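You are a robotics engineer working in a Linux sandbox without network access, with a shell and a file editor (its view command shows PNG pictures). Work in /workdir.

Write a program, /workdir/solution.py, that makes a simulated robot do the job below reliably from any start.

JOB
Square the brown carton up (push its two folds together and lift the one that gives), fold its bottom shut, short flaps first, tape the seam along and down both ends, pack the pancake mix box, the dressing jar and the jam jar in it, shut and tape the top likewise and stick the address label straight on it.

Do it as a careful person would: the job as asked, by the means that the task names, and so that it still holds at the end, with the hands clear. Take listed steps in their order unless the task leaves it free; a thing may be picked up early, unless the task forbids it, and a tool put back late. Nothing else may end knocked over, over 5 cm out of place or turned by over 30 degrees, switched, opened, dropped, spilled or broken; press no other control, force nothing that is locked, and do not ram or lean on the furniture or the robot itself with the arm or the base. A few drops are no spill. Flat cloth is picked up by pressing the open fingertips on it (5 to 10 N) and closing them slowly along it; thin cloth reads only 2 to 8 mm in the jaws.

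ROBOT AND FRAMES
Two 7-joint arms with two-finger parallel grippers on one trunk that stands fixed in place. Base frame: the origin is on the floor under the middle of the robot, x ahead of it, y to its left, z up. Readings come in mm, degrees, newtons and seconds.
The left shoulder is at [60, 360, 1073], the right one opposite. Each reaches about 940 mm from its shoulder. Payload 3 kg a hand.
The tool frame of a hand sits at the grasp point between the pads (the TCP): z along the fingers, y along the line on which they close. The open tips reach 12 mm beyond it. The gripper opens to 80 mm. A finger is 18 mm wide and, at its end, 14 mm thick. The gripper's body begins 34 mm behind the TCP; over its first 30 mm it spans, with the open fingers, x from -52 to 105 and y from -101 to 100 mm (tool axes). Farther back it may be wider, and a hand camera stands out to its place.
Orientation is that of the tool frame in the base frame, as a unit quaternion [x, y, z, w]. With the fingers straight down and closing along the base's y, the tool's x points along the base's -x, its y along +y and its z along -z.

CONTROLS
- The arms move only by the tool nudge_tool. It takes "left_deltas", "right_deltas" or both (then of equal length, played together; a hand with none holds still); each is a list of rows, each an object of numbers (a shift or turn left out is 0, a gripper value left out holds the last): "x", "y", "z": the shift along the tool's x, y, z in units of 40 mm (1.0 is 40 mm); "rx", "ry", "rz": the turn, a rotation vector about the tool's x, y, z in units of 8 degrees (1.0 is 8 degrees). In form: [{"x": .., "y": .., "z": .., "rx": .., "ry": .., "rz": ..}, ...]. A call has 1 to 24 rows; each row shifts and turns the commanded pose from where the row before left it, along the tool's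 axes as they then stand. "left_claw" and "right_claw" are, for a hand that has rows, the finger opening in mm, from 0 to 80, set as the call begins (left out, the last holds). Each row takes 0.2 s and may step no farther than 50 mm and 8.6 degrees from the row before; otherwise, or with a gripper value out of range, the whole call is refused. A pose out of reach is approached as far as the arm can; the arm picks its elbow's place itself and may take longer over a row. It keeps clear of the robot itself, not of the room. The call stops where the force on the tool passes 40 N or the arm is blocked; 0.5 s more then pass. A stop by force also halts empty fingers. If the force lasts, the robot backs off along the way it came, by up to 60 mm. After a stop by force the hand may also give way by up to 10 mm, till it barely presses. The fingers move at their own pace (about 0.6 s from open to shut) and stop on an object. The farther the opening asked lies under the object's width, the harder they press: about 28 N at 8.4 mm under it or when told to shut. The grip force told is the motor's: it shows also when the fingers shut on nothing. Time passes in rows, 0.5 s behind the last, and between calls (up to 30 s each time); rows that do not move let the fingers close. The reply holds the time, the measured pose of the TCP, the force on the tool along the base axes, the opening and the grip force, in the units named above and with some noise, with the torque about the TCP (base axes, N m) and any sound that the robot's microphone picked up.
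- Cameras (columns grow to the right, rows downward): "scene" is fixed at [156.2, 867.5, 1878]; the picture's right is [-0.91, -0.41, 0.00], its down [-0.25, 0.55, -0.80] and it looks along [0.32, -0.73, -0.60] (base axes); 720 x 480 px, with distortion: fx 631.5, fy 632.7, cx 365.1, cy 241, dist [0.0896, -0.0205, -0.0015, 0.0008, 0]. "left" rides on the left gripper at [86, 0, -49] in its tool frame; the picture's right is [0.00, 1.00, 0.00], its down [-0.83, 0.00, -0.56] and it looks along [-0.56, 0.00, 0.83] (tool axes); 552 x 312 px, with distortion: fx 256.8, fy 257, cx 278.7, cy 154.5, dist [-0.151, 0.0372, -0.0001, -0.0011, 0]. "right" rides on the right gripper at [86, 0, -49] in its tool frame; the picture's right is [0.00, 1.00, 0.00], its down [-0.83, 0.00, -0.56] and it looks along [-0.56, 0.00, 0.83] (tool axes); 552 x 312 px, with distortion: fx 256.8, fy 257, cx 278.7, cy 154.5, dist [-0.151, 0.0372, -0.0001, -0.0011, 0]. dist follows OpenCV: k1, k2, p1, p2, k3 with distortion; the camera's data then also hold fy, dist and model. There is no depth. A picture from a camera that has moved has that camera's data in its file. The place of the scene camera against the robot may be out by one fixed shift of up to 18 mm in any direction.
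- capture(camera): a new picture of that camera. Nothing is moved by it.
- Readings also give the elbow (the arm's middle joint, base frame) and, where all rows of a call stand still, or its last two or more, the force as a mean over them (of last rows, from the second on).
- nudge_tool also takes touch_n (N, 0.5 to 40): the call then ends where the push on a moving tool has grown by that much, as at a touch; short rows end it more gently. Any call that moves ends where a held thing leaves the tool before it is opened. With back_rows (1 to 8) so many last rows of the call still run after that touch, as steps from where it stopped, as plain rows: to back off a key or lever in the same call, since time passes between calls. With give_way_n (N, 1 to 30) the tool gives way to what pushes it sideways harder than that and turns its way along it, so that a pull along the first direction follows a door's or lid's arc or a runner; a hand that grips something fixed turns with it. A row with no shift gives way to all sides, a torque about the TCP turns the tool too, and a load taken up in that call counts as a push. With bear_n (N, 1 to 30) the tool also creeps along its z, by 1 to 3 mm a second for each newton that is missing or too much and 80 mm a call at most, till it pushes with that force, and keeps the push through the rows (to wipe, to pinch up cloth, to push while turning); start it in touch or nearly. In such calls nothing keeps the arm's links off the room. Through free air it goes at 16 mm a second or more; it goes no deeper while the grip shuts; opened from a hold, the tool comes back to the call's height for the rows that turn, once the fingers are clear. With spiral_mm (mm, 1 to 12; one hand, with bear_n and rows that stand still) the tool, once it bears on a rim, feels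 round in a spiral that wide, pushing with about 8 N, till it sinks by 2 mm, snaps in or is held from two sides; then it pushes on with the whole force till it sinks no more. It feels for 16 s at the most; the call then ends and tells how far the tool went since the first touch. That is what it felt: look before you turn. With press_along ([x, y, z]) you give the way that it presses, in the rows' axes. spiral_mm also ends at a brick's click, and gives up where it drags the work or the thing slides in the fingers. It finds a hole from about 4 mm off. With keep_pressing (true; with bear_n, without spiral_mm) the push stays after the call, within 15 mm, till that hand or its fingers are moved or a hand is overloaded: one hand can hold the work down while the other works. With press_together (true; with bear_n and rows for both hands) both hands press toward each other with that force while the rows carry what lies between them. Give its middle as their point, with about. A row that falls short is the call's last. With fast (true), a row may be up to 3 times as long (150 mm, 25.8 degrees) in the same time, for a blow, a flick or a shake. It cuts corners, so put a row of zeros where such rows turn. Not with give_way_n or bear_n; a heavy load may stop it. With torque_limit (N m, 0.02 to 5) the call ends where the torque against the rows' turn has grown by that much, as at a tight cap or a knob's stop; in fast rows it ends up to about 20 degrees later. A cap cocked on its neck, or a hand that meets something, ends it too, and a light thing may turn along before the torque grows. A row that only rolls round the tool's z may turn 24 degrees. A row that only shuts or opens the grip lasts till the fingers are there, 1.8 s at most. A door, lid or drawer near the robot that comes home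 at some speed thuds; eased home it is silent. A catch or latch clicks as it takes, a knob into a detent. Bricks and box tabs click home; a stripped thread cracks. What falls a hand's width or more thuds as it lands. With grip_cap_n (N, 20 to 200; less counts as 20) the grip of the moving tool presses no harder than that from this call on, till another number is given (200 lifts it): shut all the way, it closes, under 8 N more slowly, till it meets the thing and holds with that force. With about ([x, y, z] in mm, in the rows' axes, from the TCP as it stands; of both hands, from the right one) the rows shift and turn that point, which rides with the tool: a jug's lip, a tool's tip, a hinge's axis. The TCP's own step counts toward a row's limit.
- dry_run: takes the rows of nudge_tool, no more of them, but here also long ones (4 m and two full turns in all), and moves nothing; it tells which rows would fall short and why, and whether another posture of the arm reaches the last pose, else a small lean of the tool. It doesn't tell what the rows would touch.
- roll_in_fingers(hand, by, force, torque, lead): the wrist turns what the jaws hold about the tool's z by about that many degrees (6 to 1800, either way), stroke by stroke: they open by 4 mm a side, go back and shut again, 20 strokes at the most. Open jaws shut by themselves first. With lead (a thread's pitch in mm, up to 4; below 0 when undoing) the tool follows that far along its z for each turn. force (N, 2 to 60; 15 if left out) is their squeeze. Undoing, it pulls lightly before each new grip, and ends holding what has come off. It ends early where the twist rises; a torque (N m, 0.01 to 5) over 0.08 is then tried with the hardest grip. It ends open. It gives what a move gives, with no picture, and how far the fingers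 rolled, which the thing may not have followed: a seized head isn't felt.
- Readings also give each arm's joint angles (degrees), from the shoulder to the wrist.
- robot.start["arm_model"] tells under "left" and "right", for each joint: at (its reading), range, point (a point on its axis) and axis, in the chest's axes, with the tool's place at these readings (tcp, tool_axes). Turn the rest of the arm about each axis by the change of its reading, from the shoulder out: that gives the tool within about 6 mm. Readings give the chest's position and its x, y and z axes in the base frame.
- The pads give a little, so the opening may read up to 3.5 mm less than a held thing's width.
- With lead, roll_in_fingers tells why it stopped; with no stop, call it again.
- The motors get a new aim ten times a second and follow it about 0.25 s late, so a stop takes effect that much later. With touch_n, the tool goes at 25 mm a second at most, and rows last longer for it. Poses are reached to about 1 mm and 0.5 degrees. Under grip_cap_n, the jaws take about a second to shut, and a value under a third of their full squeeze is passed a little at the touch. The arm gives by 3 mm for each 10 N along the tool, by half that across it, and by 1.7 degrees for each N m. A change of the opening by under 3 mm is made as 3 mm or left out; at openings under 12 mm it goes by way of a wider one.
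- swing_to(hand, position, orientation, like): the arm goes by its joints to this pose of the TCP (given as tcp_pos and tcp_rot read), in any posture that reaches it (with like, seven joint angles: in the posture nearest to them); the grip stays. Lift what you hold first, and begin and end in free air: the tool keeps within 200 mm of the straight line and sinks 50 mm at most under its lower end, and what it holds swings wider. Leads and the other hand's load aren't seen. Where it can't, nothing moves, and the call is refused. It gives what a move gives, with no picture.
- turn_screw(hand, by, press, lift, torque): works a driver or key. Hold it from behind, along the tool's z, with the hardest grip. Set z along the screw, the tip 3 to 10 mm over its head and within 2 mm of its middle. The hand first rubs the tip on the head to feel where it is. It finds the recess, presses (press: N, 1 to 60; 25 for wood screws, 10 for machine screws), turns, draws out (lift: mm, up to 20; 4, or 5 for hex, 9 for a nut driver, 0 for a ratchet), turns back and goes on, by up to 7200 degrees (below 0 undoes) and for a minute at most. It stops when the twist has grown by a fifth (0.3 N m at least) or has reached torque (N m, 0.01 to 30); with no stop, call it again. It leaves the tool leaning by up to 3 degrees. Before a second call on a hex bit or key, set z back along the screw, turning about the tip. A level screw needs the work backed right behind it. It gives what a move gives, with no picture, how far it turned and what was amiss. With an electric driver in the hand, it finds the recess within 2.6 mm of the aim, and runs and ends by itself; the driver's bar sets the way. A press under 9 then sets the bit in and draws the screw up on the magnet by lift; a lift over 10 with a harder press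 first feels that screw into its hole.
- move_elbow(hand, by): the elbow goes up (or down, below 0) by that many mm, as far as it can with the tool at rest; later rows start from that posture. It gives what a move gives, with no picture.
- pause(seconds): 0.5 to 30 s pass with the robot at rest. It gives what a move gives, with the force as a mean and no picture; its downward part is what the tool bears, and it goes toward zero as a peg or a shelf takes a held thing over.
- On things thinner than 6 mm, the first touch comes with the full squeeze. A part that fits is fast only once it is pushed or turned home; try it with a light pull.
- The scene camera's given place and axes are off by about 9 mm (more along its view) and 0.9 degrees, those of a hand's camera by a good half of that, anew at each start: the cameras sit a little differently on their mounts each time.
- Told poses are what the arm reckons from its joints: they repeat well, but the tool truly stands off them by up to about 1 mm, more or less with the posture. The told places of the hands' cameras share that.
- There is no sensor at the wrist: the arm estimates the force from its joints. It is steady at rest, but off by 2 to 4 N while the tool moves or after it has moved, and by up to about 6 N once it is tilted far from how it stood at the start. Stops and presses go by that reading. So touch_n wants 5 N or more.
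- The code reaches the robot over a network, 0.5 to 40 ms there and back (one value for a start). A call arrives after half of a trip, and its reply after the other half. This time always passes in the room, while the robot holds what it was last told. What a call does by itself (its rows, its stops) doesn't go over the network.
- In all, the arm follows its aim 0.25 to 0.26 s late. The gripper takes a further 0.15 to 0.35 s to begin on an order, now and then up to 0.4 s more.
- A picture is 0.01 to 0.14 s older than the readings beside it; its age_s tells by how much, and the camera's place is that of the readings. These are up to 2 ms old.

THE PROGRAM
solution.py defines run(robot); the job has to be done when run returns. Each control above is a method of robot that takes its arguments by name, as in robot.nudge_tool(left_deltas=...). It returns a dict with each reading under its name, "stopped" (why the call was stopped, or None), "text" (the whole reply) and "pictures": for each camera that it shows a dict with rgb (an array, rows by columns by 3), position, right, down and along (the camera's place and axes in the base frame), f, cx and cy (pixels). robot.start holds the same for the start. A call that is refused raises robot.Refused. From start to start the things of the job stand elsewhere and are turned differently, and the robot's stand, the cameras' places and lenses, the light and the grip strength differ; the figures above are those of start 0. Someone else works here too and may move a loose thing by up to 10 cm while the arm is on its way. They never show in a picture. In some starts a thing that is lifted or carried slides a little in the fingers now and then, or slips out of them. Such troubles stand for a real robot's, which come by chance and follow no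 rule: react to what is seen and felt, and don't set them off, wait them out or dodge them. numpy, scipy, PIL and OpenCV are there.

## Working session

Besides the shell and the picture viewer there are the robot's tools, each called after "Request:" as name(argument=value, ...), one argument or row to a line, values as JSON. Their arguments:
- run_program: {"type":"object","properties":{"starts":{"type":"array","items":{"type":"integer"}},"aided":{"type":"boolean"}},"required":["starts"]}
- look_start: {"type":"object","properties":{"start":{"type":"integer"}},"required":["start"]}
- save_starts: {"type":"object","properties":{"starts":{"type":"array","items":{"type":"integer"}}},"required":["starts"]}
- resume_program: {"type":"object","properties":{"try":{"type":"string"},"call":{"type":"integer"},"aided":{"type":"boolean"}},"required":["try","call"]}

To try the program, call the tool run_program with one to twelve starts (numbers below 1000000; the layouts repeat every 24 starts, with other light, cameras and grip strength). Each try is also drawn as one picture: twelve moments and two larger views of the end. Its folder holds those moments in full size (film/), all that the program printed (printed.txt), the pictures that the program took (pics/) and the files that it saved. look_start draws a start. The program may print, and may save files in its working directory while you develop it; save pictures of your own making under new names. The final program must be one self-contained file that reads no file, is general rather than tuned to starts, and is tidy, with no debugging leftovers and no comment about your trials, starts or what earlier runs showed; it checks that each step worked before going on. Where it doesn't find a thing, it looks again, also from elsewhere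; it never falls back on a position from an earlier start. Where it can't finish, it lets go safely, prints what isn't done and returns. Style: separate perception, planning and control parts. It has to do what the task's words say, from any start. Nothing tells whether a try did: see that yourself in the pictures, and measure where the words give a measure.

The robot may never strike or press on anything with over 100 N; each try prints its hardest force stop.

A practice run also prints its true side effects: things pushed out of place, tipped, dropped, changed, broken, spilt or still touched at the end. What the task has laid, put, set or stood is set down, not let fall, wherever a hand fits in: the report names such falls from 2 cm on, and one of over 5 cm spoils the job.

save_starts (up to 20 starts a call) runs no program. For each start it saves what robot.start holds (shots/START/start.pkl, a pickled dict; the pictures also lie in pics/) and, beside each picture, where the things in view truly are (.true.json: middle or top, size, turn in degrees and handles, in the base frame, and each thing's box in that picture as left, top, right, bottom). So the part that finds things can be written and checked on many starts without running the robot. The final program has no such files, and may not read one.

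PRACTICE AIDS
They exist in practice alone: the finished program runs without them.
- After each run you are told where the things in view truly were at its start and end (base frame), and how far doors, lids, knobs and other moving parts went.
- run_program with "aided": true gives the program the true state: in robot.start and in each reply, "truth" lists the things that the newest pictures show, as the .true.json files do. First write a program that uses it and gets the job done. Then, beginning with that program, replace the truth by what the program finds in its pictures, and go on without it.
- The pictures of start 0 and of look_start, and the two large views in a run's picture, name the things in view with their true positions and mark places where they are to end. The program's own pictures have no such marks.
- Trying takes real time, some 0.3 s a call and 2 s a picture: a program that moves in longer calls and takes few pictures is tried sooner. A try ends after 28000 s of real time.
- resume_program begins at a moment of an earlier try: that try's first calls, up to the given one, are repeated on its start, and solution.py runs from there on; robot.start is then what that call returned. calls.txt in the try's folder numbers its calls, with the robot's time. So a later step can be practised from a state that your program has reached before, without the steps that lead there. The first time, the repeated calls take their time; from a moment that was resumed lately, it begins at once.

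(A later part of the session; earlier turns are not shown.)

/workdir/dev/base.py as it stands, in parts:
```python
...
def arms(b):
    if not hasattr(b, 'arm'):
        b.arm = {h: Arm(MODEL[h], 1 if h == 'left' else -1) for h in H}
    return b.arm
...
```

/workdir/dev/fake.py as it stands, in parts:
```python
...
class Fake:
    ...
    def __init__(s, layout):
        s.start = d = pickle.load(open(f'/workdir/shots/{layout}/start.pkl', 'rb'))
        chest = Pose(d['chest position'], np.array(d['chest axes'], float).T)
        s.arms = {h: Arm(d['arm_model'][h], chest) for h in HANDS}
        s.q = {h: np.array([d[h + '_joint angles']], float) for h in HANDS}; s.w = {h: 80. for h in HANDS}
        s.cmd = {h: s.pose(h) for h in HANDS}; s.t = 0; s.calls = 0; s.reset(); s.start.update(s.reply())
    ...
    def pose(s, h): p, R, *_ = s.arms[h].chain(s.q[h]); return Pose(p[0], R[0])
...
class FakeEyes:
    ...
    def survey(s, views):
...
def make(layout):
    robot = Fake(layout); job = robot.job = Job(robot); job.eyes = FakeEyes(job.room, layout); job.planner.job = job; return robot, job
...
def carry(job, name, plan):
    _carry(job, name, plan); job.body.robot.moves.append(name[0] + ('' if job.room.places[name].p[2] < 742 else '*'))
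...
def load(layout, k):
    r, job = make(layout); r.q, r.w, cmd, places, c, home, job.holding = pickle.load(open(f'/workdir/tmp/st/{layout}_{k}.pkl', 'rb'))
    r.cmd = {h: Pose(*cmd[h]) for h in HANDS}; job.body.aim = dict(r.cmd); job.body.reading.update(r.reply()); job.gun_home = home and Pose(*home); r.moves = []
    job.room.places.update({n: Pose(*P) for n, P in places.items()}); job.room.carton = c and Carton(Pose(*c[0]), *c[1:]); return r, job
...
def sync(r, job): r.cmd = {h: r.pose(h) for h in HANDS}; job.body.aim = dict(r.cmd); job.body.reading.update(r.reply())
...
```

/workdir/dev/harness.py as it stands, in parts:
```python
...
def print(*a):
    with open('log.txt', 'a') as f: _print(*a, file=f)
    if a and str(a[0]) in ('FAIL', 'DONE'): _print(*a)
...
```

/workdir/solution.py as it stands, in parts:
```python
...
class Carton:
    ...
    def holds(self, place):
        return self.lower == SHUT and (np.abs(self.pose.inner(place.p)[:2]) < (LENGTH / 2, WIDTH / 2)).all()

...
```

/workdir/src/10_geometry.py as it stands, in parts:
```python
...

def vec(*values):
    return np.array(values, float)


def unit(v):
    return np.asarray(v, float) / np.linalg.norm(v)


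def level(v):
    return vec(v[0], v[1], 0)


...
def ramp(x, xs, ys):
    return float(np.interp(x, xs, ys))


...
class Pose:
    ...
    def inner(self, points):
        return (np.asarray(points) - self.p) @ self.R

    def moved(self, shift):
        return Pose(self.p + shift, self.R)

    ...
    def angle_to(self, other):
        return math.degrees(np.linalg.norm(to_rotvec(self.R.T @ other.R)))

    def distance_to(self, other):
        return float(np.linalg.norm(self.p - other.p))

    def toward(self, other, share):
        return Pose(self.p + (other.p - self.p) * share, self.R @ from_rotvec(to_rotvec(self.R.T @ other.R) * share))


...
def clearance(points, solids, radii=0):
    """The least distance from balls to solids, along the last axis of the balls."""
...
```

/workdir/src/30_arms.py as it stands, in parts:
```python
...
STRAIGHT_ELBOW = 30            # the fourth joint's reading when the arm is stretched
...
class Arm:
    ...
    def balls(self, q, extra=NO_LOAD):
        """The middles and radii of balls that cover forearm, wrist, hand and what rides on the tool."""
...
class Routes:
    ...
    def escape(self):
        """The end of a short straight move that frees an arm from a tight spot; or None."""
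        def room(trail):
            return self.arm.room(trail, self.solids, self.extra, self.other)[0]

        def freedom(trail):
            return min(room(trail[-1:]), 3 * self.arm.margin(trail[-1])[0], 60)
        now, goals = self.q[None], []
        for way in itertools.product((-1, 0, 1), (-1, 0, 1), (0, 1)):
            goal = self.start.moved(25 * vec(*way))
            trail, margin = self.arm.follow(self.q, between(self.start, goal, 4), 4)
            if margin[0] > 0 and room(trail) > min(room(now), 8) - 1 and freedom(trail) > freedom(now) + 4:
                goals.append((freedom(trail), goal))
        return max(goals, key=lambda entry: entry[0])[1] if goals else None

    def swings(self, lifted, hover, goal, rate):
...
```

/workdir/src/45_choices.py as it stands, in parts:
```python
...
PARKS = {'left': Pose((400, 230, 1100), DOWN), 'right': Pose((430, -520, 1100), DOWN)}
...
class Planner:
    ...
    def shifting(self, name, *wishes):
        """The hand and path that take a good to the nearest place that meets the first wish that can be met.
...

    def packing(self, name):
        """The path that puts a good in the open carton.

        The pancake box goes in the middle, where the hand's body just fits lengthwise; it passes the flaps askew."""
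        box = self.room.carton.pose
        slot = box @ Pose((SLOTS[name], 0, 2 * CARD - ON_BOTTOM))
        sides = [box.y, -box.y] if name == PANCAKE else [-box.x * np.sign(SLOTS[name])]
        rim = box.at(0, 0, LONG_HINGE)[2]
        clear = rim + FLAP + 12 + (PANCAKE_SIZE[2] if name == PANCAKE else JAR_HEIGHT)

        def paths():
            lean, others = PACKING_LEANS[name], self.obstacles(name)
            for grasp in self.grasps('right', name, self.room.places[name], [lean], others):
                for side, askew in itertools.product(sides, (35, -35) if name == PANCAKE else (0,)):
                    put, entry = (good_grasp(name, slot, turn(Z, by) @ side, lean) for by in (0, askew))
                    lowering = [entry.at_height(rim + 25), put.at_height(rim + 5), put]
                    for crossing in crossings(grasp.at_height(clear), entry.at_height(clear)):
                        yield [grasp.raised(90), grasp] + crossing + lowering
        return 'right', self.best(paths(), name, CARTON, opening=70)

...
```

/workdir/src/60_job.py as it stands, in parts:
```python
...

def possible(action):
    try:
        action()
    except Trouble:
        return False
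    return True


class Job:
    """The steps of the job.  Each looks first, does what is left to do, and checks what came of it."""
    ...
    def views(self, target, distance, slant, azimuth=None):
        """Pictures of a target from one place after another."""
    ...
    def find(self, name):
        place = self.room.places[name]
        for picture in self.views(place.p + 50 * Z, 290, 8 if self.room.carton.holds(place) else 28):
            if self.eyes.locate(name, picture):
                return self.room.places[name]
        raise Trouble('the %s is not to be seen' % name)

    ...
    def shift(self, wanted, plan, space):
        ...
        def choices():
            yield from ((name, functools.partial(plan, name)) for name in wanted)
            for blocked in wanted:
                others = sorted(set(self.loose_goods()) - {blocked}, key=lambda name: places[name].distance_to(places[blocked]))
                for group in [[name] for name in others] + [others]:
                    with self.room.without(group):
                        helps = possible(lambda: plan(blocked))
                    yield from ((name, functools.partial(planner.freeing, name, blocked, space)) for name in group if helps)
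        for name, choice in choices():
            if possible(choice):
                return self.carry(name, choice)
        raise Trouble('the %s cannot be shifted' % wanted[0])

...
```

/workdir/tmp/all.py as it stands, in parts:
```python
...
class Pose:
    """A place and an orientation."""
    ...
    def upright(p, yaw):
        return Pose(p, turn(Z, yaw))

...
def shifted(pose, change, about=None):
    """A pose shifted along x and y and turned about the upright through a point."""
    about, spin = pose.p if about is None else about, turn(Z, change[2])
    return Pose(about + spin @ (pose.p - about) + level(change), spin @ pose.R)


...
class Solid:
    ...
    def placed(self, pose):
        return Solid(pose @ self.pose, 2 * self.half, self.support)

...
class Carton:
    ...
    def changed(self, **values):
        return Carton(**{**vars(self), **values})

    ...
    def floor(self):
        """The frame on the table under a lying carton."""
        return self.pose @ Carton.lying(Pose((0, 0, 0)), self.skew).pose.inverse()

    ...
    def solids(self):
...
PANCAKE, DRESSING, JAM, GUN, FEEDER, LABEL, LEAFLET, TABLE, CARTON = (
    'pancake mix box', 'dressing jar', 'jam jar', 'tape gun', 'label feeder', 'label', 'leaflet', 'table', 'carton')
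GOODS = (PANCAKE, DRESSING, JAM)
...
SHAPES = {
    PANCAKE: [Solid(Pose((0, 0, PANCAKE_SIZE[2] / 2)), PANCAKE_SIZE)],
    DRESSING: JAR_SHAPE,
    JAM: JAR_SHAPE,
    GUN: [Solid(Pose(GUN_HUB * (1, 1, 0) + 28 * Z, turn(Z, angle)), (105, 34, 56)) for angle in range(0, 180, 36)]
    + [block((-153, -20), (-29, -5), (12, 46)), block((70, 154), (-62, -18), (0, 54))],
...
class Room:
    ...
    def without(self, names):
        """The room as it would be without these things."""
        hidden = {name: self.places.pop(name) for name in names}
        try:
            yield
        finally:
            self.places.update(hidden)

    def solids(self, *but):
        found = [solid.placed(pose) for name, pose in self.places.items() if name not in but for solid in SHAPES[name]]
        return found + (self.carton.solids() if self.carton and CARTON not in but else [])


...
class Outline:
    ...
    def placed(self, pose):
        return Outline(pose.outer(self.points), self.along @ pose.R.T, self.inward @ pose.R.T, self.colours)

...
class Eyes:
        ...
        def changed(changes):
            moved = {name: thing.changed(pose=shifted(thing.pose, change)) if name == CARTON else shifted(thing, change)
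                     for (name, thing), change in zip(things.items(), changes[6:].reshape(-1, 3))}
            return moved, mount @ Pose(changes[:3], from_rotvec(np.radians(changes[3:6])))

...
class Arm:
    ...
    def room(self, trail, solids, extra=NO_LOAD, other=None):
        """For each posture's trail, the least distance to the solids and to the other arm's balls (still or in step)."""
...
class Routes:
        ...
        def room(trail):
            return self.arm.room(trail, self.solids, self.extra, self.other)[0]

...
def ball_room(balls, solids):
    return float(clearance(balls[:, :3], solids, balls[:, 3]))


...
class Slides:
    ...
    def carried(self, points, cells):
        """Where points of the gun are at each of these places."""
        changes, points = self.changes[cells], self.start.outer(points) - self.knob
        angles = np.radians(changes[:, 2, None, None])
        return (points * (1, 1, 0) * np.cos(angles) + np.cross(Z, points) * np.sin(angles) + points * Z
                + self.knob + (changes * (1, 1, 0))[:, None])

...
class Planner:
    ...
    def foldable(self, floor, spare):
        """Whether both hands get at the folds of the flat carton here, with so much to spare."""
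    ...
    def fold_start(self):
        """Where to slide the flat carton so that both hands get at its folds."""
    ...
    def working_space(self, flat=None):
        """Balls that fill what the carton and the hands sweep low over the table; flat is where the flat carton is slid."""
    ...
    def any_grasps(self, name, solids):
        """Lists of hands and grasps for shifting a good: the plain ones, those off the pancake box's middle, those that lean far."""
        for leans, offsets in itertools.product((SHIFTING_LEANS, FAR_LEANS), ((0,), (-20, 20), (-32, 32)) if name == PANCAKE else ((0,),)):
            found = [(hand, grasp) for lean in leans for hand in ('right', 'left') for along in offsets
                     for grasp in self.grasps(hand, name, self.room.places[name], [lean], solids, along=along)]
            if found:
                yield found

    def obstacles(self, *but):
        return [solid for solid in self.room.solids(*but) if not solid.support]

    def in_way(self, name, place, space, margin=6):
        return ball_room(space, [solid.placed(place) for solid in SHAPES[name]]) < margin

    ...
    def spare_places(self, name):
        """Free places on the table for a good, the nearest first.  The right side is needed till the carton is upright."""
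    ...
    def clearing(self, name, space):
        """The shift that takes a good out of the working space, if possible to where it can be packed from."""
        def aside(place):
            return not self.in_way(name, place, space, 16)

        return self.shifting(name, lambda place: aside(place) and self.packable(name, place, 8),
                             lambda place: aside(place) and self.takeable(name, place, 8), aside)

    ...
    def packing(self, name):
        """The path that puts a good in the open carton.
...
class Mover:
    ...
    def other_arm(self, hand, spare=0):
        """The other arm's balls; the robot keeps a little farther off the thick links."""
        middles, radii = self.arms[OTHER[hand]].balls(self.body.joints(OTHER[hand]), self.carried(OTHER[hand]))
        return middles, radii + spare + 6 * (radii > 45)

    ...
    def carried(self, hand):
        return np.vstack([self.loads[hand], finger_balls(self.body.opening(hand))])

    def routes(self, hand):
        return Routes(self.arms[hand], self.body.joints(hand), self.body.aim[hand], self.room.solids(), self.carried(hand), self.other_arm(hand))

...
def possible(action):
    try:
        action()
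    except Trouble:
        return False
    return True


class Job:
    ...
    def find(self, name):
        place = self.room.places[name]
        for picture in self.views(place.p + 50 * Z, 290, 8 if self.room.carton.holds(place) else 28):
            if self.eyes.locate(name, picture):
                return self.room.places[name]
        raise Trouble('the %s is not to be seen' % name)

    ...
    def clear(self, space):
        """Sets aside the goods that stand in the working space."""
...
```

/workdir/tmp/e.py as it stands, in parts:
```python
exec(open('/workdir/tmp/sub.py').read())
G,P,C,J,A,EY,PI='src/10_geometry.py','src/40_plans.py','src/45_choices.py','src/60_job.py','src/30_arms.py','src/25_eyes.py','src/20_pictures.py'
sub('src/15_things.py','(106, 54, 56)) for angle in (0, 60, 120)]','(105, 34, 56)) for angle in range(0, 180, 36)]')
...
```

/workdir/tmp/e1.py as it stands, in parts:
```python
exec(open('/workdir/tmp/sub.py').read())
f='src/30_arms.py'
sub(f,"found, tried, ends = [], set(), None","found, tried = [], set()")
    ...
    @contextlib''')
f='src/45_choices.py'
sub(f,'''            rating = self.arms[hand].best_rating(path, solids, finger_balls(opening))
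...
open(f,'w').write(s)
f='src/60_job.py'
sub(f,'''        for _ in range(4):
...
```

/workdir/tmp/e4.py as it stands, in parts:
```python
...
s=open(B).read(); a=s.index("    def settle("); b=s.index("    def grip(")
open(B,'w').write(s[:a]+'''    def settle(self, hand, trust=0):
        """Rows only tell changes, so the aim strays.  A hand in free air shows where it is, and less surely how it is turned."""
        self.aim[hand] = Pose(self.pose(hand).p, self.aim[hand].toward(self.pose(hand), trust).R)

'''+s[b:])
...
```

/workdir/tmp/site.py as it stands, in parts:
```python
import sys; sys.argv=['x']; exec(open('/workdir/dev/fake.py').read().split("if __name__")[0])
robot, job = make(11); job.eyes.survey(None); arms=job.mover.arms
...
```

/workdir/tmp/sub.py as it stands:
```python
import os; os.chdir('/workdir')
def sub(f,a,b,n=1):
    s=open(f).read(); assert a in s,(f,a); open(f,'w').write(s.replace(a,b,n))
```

```bash
cd /workdir; export OMP_NUM_THREADS=1; cat > tmp/r114.py <<'E'
import sys; sys.argv=['x']; __name__='m'; exec(open('/workdir/dev/fake.py').read())
for seed in range(2):
    os.environ['SEED']=str(seed)
    r, job = make(18); r.moves=[]; job.survey(); P=job.room.places
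    print({n[:4]:(p.p[:2],round(p.yaw)) for n,p in P.items()}, job.room.carton.floor().p)
    P[PANCAKE]=Pose.upright((602,66,740),-109); P[JAM]=Pose.upright((753,80,740),0); P[DRESSING]=Pose.upright((795,-48,740),0)
    pl=job.planner; floor=job.room.carton.floor(); goal = floor if pl.foldable(floor,4) else pl.fold_start(); space=pl.working_space(goal)
    print('in way',[(n[:4],round(ball_room(space,[s.placed(P[n]) for s in SHAPES[n]]))) for n in GOODS])
    print('grasps',[[ (h[0],round(math.degrees(math.acos(-g.z[2])))) for h,g in G] for G in pl.any_grasps(DRESSING, pl.obstacles(DRESSING))])
    print('aside',[p.p[:2] for p in pl.spare_places(DRESSING) if not pl.in_way(DRESSING,p,space,16)][:30])
    with job.room.without([JAM]): print('aside w/o jam',[p.p[:2] for p in pl.spare_places(DRESSING) if not pl.in_way(DRESSING,p,space,16)][:30], possible(lambda: pl.clearing(DRESSING,space)))
    t=time.time()
    try: job.clear(space); print('ok',r.moves)
    except Trouble as e: print('TROUBLE',e,r.moves)
    print(time.time()-t)
E
cat > tmp/r101.py <<'E'
import sys; sys.argv=['x']; __name__='m'; exec(open('/workdir/dev/fake.py').read())
for seed in range(5):
    rs=np.random.RandomState(seed)
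    r, job = load(5,7); P=job.room.places; c=job.room.carton
    if seed==0: print({n[:4]:(p.p[:2],round(p.yaw)) for n,p in P.items()}, c.pose.p)
    job.room.carton=c.changed(pose=Pose.upright((653+rs.normal()*2,-218,c.pose.p[2]),c.pose.yaw)); P[LEAFLET]=shifted(P[LEAFLET],rs.normal(0,1,3)*(4,4,1))
    P[JAM]=Pose.upright((769,36,740),0)
    pl=job.planner; P[PANCAKE]=Pose.upright((652,-217,745),91)
    job.carry(DRESSING, lambda: pl.packing(DRESSING)); print('after', job.body.aim['right'].p, r.q['right'])
    job.find(DRESSING); print('view', job.body.aim['right'].p, r.q['right'])
    R=job.mover.routes('right'); a=job.mover.arms['right']
    print('room', a.room(r.q['right'][None], job.room.solids(), job.mover.carried('right'), job.mover.other_arm('right')), 'inspect', possible(job.inspect))
E
(timeout 60 python3 tmp/r101.py > tmp/o101.txt 2>&1 &); timeout 60 python3 tmp/r114.py 2>&1 | cut -c1-900; sleep 3; cat tmp/o101.txt | cut -c1-300
```

```text
{'tabl': (array([ 794., -329.]), 1), 'leaf': (array([ 939., -144.]), 8), 'labe': (array([ 663., -578.]), -7), 'tape': (array([ 948., -605.]), 85), 'panc': (array([613.,  -3.]), -79), 'dres': (array([793., -45.]), 0), 'jam ': (array([714.,  15.]), -1)} [ 664. -207.  740.]
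in way [('panc', 21), ('dres', -13), ('jam ', 66)]
grasps [[('r', 14), ('r', 14), ('r', 14), ('r', 14), ('r', 14), ('r', 14), ('r', 14), ('r', 14), ('r', 14), ('r', 14), ('r', 14), ('r', 14), ('r', 28), ('r', 28), ('r', 28), ('r', 28), ('r', 28), ('r', 28), ('r', 28), ('l', 28), ('l', 28), ('l', 28), ('l', 28), ('r', 28), ('r', 28), ('r', 28), ('r', 28), ('r', 28), ('r', 28), ('r', 28), ('r', 28), ('l', 28), ('l', 28), ('l', 28), ('l', 28)], [('r', 38), ('r', 38), ('r', 38), ('r', 38), ('r', 38), ('r', 38), ('r', 38), ('l', 38), ('l', 38), ('l', 38), ('l', 38), ('l', 38), ('r', 38), ('r', 38), ('r', 38), ('r', 38), ('r', 38), ('r', 38), ('r', 38), ('r', 38), ('l', 38), ('l', 38), ('l', 38), ('l', 38), ('l', 38), ('r', 48), ('r', 48), ('r', 48), ('r', 48), ('r', 48), ('r', 48), ('r', 48), ('l', 48), ('l', 48), ('l', 48), ('l', 48), ('l', 48), ('r', 48), ('r', 48), ('r', 48), ('r', 48), ('r', 48), ('r', 48), ('r', 48), ('r', 48), ('l', 48)
aside []
aside w/o jam [array([781.,  23.]), array([781.,  38.]), array([766.,  37.]), array([751.,  37.]), array([781.,  53.]), array([736.,  37.]), array([766.,  52.]), array([751.,  52.]), array([736.,  52.]), array([781.,  68.]), array([766.,  67.]), array([751.,  67.]), array([721.,  52.]), array([736.,  67.]), array([780.,  83.]), array([765.,  82.]), array([721.,  67.]), array([750.,  82.]), array([735.,  82.]), array([706.,  67.]), array([795.,  98.]), array([780.,  98.]), array([810.,  98.]), array([765.,  97.]), array([720.,  82.]), array([750.,  97.]), array([691.,  67.]), array([735.,  97.]), array([705.,  82.]), array([720.,  97.])] True
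TROUBLE the dressing jar cannot be shifted []
4.827519416809082
{'tabl': (array([ 793., -330.]), 0), 'leaf': (array([ 934., -145.]), 7), 'labe': (array([ 664., -579.]), -6), 'tape': (array([ 947., -604.]), 83), 'panc': (array([612.,  -4.]), -79), 'dres': (array([791., -48.]), 0), 'jam ': (array([713.,  17.]), 0)} [ 664. -208.  740.]
in way [('panc', 21), ('dres', -13), ('jam ', 66)]
grasps [[('r', 14), ('r', 14), ('r', 14), ('r', 14), ('r', 14), ('r', 14), ('r', 14), ('r', 14), ('r', 14), ('r', 14), ('r', 14), ('r', 14), ('r', 28), ('r', 28), ('r', 28), ('r', 28), ('r', 28), ('r', 28), ('l', 28), ('l', 28), ('l', 28), ('l', 28), ('r', 28), ('r', 28), ('r', 28), ('r', 28), ('r', 28), ('r', 28), ('r', 28), ('l', 28), ('l', 28), ('l', 28), ('l', 28)], [('r', 38), ('r', 38), ('r', 38), ('r', 38), ('r', 38), ('r', 38), ('l', 38), ('l', 38), ('l', 38), ('l', 38), ('l', 38), ('r', 38), ('r', 38), ('r', 38), ('r', 38), ('r', 38), ('r', 38), ('r', 38), ('l', 38), ('l', 38), ('l', 38), ('l', 38), ('l', 38), ('r', 48), ('r', 48), ('r', 48), ('r', 48), ('r', 48), ('r', 48), ('l', 48), ('l', 48), ('l', 48), ('l', 48), ('l', 48), ('r', 48), ('r', 48), ('r', 48), ('r', 48), ('r', 48), ('r', 48), ('r', 48), ('l', 48), ('l', 48), ('l', 48), ('l', 48), ('l', 48)]]
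aside []
aside w/o jam [array([785.,  21.]), array([770.,  21.]), array([785.,  36.]), array([770.,  36.]), array([755.,  36.]), array([785.,  51.]), array([740.,  36.]), array([770.,  51.]), array([755.,  51.]), array([725.,  36.]), array([740.,  51.]), array([785.,  66.]), array([770.,  66.]), array([755.,  66.]), array([725.,  51.]), array([740.,  66.]), array([785.,  81.]), array([710.,  51.]), array([770.,  81.]), array([725.,  66.]), array([755.,  81.]), array([740.,  81.]), array([710.,  66.]), array([800.,  96.]), array([785.,  96.]), array([815.,  96.]), array([770.,  96.]), array([725.,  81.]), array([755.,  96.]), array([695.,  66.])] True
TROUBLE the dressing jar cannot be shifted []
4.831867933273315
{'tabl': (array([ 793., -331.]), 0), 'leaf': (array([ 948., -184.]), -4), 'labe': (array([ 673., -573.]), -4), 'panc': (array([604.,  66.]), -106), 'dres': (array([694.,  66.]), 0), 'tape': (array([ 936., -592.]), 86), 'jam ': (array([769.,  36.]), 0)} [ 649. -215.  792.]
after [ 714. -218.  995.] [[ 13.  19.  -0. 109.  -5.  39.  16.]]
view [ 732. -215. 1002.] [[ 12.  57.   2.  38.  -1. 111.   0.]]
room [79.] inspect True
after [ 713. -218.  995.] [[ 13.  19.  -0. 109.  -5.  39.  16.]]
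view [ 731. -215. 1002.] [[ 12.  56.   2.  39.  -1. 111.   0.]]
room [79.] inspect True
after [ 709. -218.  995.] [[ 13.  18.  -0. 110.  -5.  38.  16.]]
view [ 727. -215. 1002.] [[ 12.  54.   2.  44.  -1. 109.   0.]]
room [79.] inspect True
after [ 714. -218.  995.] [[ 13.  19.  -0. 109.  -5.  39.  16.]]
view [ 732. -215. 1002.] [[ 12.  57.   2.  38.  -1. 111.   0.]]
room [79.] inspect True
after [ 710. -218.  995.] [[ 13.  18.  -0. 110.  -5.  38.  16.]]
view [ 728. -215. 1002.] [[ 12.  54.   2.  43.  -1. 109.   0.]]
room [79.] inspect True
```

```bash
cd /workdir; export OMP_NUM_THREADS=1; for d in runs/094_start* runs/092_start*; do echo $d $(stat -c %y $d/solution.py | cut -c12-19) $(stat -c %y $d/calls.txt | cut -c12-19) $(stat -c %y $d/look001.pkl 2>/dev/null| cut -c12-19) $(tail -1 $d/calls.txt); done; grep -n "STRAIGHT_ELBOW\|^STRIDE" src/*.py; grep -n "def without" -B1 -A10 src/*.py; grep -n "def holds" -A5 src/*.py
cat > tmp/e95.py <<'E'
exec(open('/workdir/tmp/sub.py').read())
G, A, C, J = 'src/10_geometry.py', 'src/30_arms.py', 'src/45_choices.py', 'src/60_job.py'
poss = """def possible(action):
    try:
        action()
    except Trouble:
        return False
    return True


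"""
sub(J, poss, "")
sub(G, "def vec(*values):", poss + "def vec(*values):")
sub(C, "    def packing(self, name):", '''    def yielding(self, name, plan, space):
        """The shift of a good to a place at which it lets a plan for another good be made."""
        tried, helpful = [], []
        for place in self.spare_places(name):
            if (len(tried) < 25 and len(helpful) < 4 and not self.in_way(name, place, space, 12)
                    and all(place.distance_to(old) + place.angle_to(old) > 18 for old in [self.room.places[name], *tried])):
                tried.append(place)
                with self.room.without([name]):
                    self.room.places[name] = place
                    helpful += [place] * possible(plan)
        return self.shifting(name, lambda place: any(place.distance_to(other) + place.angle_to(other) < 1 for other in helpful))

    def packing(self, name):''')
sub(J, """            for blocked in wanted:
                others =""", """            last_resorts = []
            for blocked in wanted:
                others =""")
sub(J, """for name in group if helps)
""", """for name in group if helps)
                    if helps and len(group) == 1:
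                        last_resorts.append((group[0], functools.partial(planner.yielding, group[0], functools.partial(plan, blocked), space)))
            yield from last_resorts
""")
sub(A, "        return max(goals, key=lambda entry: entry[0])[1] if goals else None\n", '''        return max(goals, key=lambda entry: entry[0])[1] if goals else self.slackening()

    def slackening(self):
        """The joints of a stretched arm cannot be foretold: it just draws its hand toward the shoulder, if there is room."""
        (middles, radii), inward = self.arm.balls(self.q, self.extra), 30 * unit(level(self.arm.shoulder - self.start.p))
        before, after = (clearance(middles[0] + shift, self.solids, radii) for shift in (0, inward))
        return self.start.moved(inward) if self.q[0, 3] < STRAIGHT_ELBOW + 20 and after > min(before, 8) - 1 else None
''')
sub(J, """        place = self.room.places[name]
        for picture in self.views(place.p + 50 * Z, 290, 8 if self.room.carton.holds(place) else 28):
""", """        place, carton = self.room.places[name], self.room.carton
        slant = ramp(carton.pose.inner(place.p)[0], (10, 60), (8, 15)) if carton.holds(place) else 28
        for picture in self.views(place.p + 50 * Z, 290, slant):
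""")
E
python3 tmp/e95.py
cat > tmp/r101.py <<'E'
import sys; sys.argv=['x']; __name__='m'; exec(open('/workdir/dev/fake.py').read())
r, job = load(5,7); P=job.room.places; c=job.room.carton; a=job.mover.arms['right']; print('limits', a.limits[3], r.start['arm_model']['right']['range'][3])
job.room.carton=c.changed(pose=Pose.upright((653,-218,c.pose.p[2]),c.pose.yaw)); P[PANCAKE]=Pose.upright((652,-217,745),91); P[DRESSING]=Pose.upright((710,-216,748),0)
job.find(DRESSING); print('view', job.body.aim['right'].p, r.q['right'])
for el in (38,34,30,27,24,20):
    r.q['right']=np.array([[12,57+(38-el)*0.55,2,el,-1,111+(38-el)*0.45,0.]]); sync(r,job)
    for err in (0,5):
        job.body.aim['right']=r.cmd['right'].moved(X*err); R=job.mover.routes('right'); e=R.escape()
        print(el, err, job.body.aim['right'].p, 'route', any(True for _ in R.toward(PARKS['right'], lambda q: np.full(len(q),30.))), 'escape', e and e.p-R.start.p, 'slack', R.slackening() and R.slackening().p-R.start.p)
E
sed -i '/print(.grasps\|print(.aside/d; /w\/o jam/d' tmp/r114.py
(timeout 40 python3 tmp/r101.py > tmp/o101.txt 2>&1 &); timeout 50 python3 tmp/r114.py 2>&1 | cut -c1-300; cat tmp/o101.txt | cut -c1-300
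```

```text
runs/094_start101 14:13:32 00:00:00 438 946.1 s nudge_tool
runs/094_start103 14:13:33 00:00:00 783 1715.7 s nudge_tool
runs/094_start105 14:13:51 00:00:00 715 1606.0 s nudge_tool
runs/094_start107 14:14:13 00:00:00 690 1525.6 s nudge_tool
runs/094_start108 14:14:14 00:00:00 671 1471.3 s nudge_tool
runs/094_start112 14:14:15 00:00:00 808 1773.9 s nudge_tool
runs/094_start114 14:14:12 00:00:00 78 144.4 s pause
runs/094_start117 14:13:30 00:00:00 758 1680.7 s nudge_tool
runs/094_start96 14:13:32 00:00:00 665 1447.9 s nudge_tool
runs/094_start97 14:13:53 00:00:00 754 1607.1 s nudge_tool
runs/094_start98 14:13:53 00:00:00 710 1576.3 s nudge_tool
runs/094_start99 14:13:54 00:00:00 829 1771.1 s nudge_tool
runs/092_start76 13:02:20 00:00:00 13:04:03 28 56.1 s capture
runs/092_start77 13:02:37 00:00:00 13:04:31 837 1805.0 s capture
runs/092_start80 13:02:18 00:00:00 13:04:06 815 1775.4 s nudge_tool
runs/092_start82 13:02:19 00:00:00 13:02:55 940 2185.3 s nudge_tool
runs/092_start83 13:02:20 00:00:00 13:04:10 701 1528.9 s nudge_tool
runs/092_start86 13:02:03 00:00:00 13:03:40 682 1500.5 s nudge_tool
runs/092_start87 13:02:36 00:00:00 13:04:32 751 1658.7 s nudge_tool
runs/092_start89 13:02:03 00:00:00 13:03:42 713 1578.9 s nudge_tool
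runs/092_start91 13:02:02 00:00:00 13:03:43 745 1664.9 s nudge_tool
runs/092_start92 13:02:35 00:00:00 13:04:25 707 1560.2 s nudge_tool
runs/092_start94 13:02:03 00:00:00 13:03:29 690 1538.4 s nudge_tool
runs/092_start95 13:02:36 00:00:00 13:04:34 788 1731.6 s nudge_tool
src/30_arms.py:11:STRAIGHT_ELBOW = 30            # the fourth joint's reading when the arm is stretched
src/30_arms.py:14:STRIDE = 35, 9                 # mm and degrees between the poses at which a path is checked
src/30_arms.py:28:        self.limits[3, 0] = STRAIGHT_ELBOW
src/15_things.py-113-    @contextlib.contextmanager
src/15_things.py:114:    def without(self, names):
src/15_things.py-115-        """The room as it would be without these things."""
src/15_things.py-116-        hidden = {name: self.places.pop(name) for name in names}
src/15_things.py-117-        try:
src/15_things.py-118-            yield
src/15_things.py-119-        finally:
src/15_things.py-120-            self.places.update(hidden)
src/15_things.py-121-
src/15_things.py-122-    def solids(self, *but):
src/15_things.py-123-        found = [solid.placed(pose) for name, pose in self.places.items() if name not in but for solid in SHAPES[name]]
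src/15_things.py-124-        return found + (self.carton.solids() if self.carton and CARTON not in but else [])
src/15_things.py:64:    def holds(self, place):
src/15_things.py-65-        return self.lower == SHUT and (np.abs(self.pose.inner(place.p)[:2]) < (LENGTH / 2, WIDTH / 2)).all()
src/15_things.py-66-
src/15_things.py-67-    def solids(self):
src/15_things.py-68-        plates = []
src/15_things.py-69-        for k in range(4):
{'tabl': (array([ 794., -329.]), 1), 'leaf': (array([ 939., -144.]), 8), 'labe': (array([ 663., -578.]), -7), 'tape': (array([ 948., -605.]), 85), 'panc': (array([613.,  -3.]), -79), 'dres': (array([793., -45.]), 0), 'jam ': (array([714.,  15.]), -1)} [ 664. -207.  740.]
in way [('panc', 21), ('dres', -13), ('jam ', 66)]
ok ['j', 'd']
7.6687171459198
{'tabl': (array([ 793., -330.]), 0), 'leaf': (array([ 934., -145.]), 7), 'labe': (array([ 664., -579.]), -6), 'tape': (array([ 947., -604.]), 83), 'panc': (array([612.,  -4.]), -79), 'dres': (array([791., -48.]), 0), 'jam ': (array([713.,  17.]), 0)} [ 664. -208.  740.]
in way [('panc', 21), ('dres', -13), ('jam ', 66)]
ok ['j', 'd']
8.646466493606567
limits [ 30. 174.] [6.0, 174.0]
view [ 702. -218. 1004.] [[11. 36.  2. 73. -1. 90.  1.]]
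38 0 [ 731. -206. 1000.] route True escape [-25. -25.   0.] slack [-29.  -7.   0.]
38 5 [ 736. -206. 1000.] route False escape [-25. -25.   0.] slack [-29.  -7.   0.]
34 0 [ 733. -206. 1000.] route True escape [-25. -25.   0.] slack [-29.  -7.   0.]
34 5 [ 738. -206. 1000.] route False escape [-25. -25.   0.] slack [-29.  -7.   0.]
30 0 [ 734. -207. 1000.] route False escape [-25. -25.   0.] slack [-29.  -7.   0.]
30 5 [ 739. -207. 1000.] route False escape [-25. -25.   0.] slack [-29.  -7.   0.]
27 0 [ 734. -207. 1000.] route False escape [-25.  25.  25.] slack [-29.  -7.   0.]
27 5 [ 739. -207. 1000.] route False escape [-25. -25.   0.] slack [-29.  -7.   0.]
24 0 [ 734. -208. 1000.] route False escape [-29.  -7.   0.] slack [-29.  -7.   0.]
24 5 [ 739. -208. 1000.] route False escape [-25.  25.  25.] slack [-29.  -7.   0.]
20 0 [ 734. -209. 1000.] route False escape [-29.  -7.   0.] slack [-29.  -7.   0.]
20 5 [ 739. -209. 1000.] route False escape [-29.  -7.   0.] slack [-29.  -7.   0.]
```

```bash
cd /workdir; export OMP_NUM_THREADS=1; (timeout 35 python3 dev/fake.py 5:7:7 > tmp/f5.txt 2>&1 &); timeout 35 python3 dev/fake.py 18:0:1 2>&1 | cut -c1-200; cat tmp/f5.txt | cut -c1-200; cat src/*.py > solution.py; python3 -m py_compile solution.py && echo ok; diff tmp/snap/solution094.py solution.py
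```

```text
18:0 survey    t  24 n 16 cpu  1 swings 0 gap 179 (27, 4) (7, 4) (403, 'panca') (111, 'leafl') 
18:1 square_up t 179 n 97 cpu  6 swings 2 gap  76 (5, 7) (11, 4) (-1, 'table') (17, 'jam j') 
18 end 179 97 j p d
5:7 pack      t 120 n 67 cpu  3 swings 0 gap  56 (28, 4) (12, 7) (396, 'panca') (4, 'dress') 
5 end 120 67 p* d* j*
ok
27a28,35
> def possible(action):
>     try:
>         action()
>     except Trouble:
>         return False
>     return True
> 
> 
1043c1051,1057
<         return max(goals, key=lambda entry: entry[0])[1] if goals else None
---
>         return max(goals, key=lambda entry: entry[0])[1] if goals else self.slackening()
> 
>     def slackening(self):
>         """The joints of a stretched arm cannot be foretold: it just draws its hand toward the shoulder, if there is room."""
>         (middles, radii), inward = self.arm.balls(self.q, self.extra), 30 * unit(level(self.arm.shoulder - self.start.p))
>         before, after = (clearance(middles[0] + shift, self.solids, radii) for shift in (0, inward))
>         return self.start.moved(inward) if self.q[0, 3] < STRAIGHT_ELBOW + 20 and after > min(before, 8) - 1 else None
1676a1691,1702
>     def yielding(self, name, plan, space):
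>         """The shift of a good to a place at which it lets a plan for another good be made."""
>         tried, helpful = [], []
>         for place in self.spare_places(name):
>             if (len(tried) < 25 and len(helpful) < 4 and not self.in_way(name, place, space, 12)
>                     and all(place.distance_to(old) + place.angle_to(old) > 18 for old in [self.room.places[name], *tried])):
>                 tried.append(place)
>                 with self.room.without([name]):
>                     self.room.places[name] = place
>                     helpful += [place] * possible(plan)
>         return self.shifting(name, lambda place: any(place.distance_to(other) + place.angle_to(other) < 1 for other in helpful))
> 
1989,1996d2014
< def possible(action):
<     try:
<         action()
<     except Trouble:
<         return False
<     return True
< 
< 
2050,2051c2068,2070
<         place = self.room.places[name]
<         for picture in self.views(place.p + 50 * Z, 290, 8 if self.room.carton.holds(place) else 28):
---
>         place, carton = self.room.places[name], self.room.carton
>         slant = ramp(carton.pose.inner(place.p)[0], (10, 60), (8, 15)) if carton.holds(place) else 28
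>         for picture in self.views(place.p + 50 * Z, 290, slant):
2191a2211
>             last_resorts = []
2197a2218,2220
>                     if helps and len(group) == 1:
>                         last_resorts.append((group[0], functools.partial(planner.yielding, group[0], functools.partial(plan, blocked), space)))
>             yield from last_resorts
```

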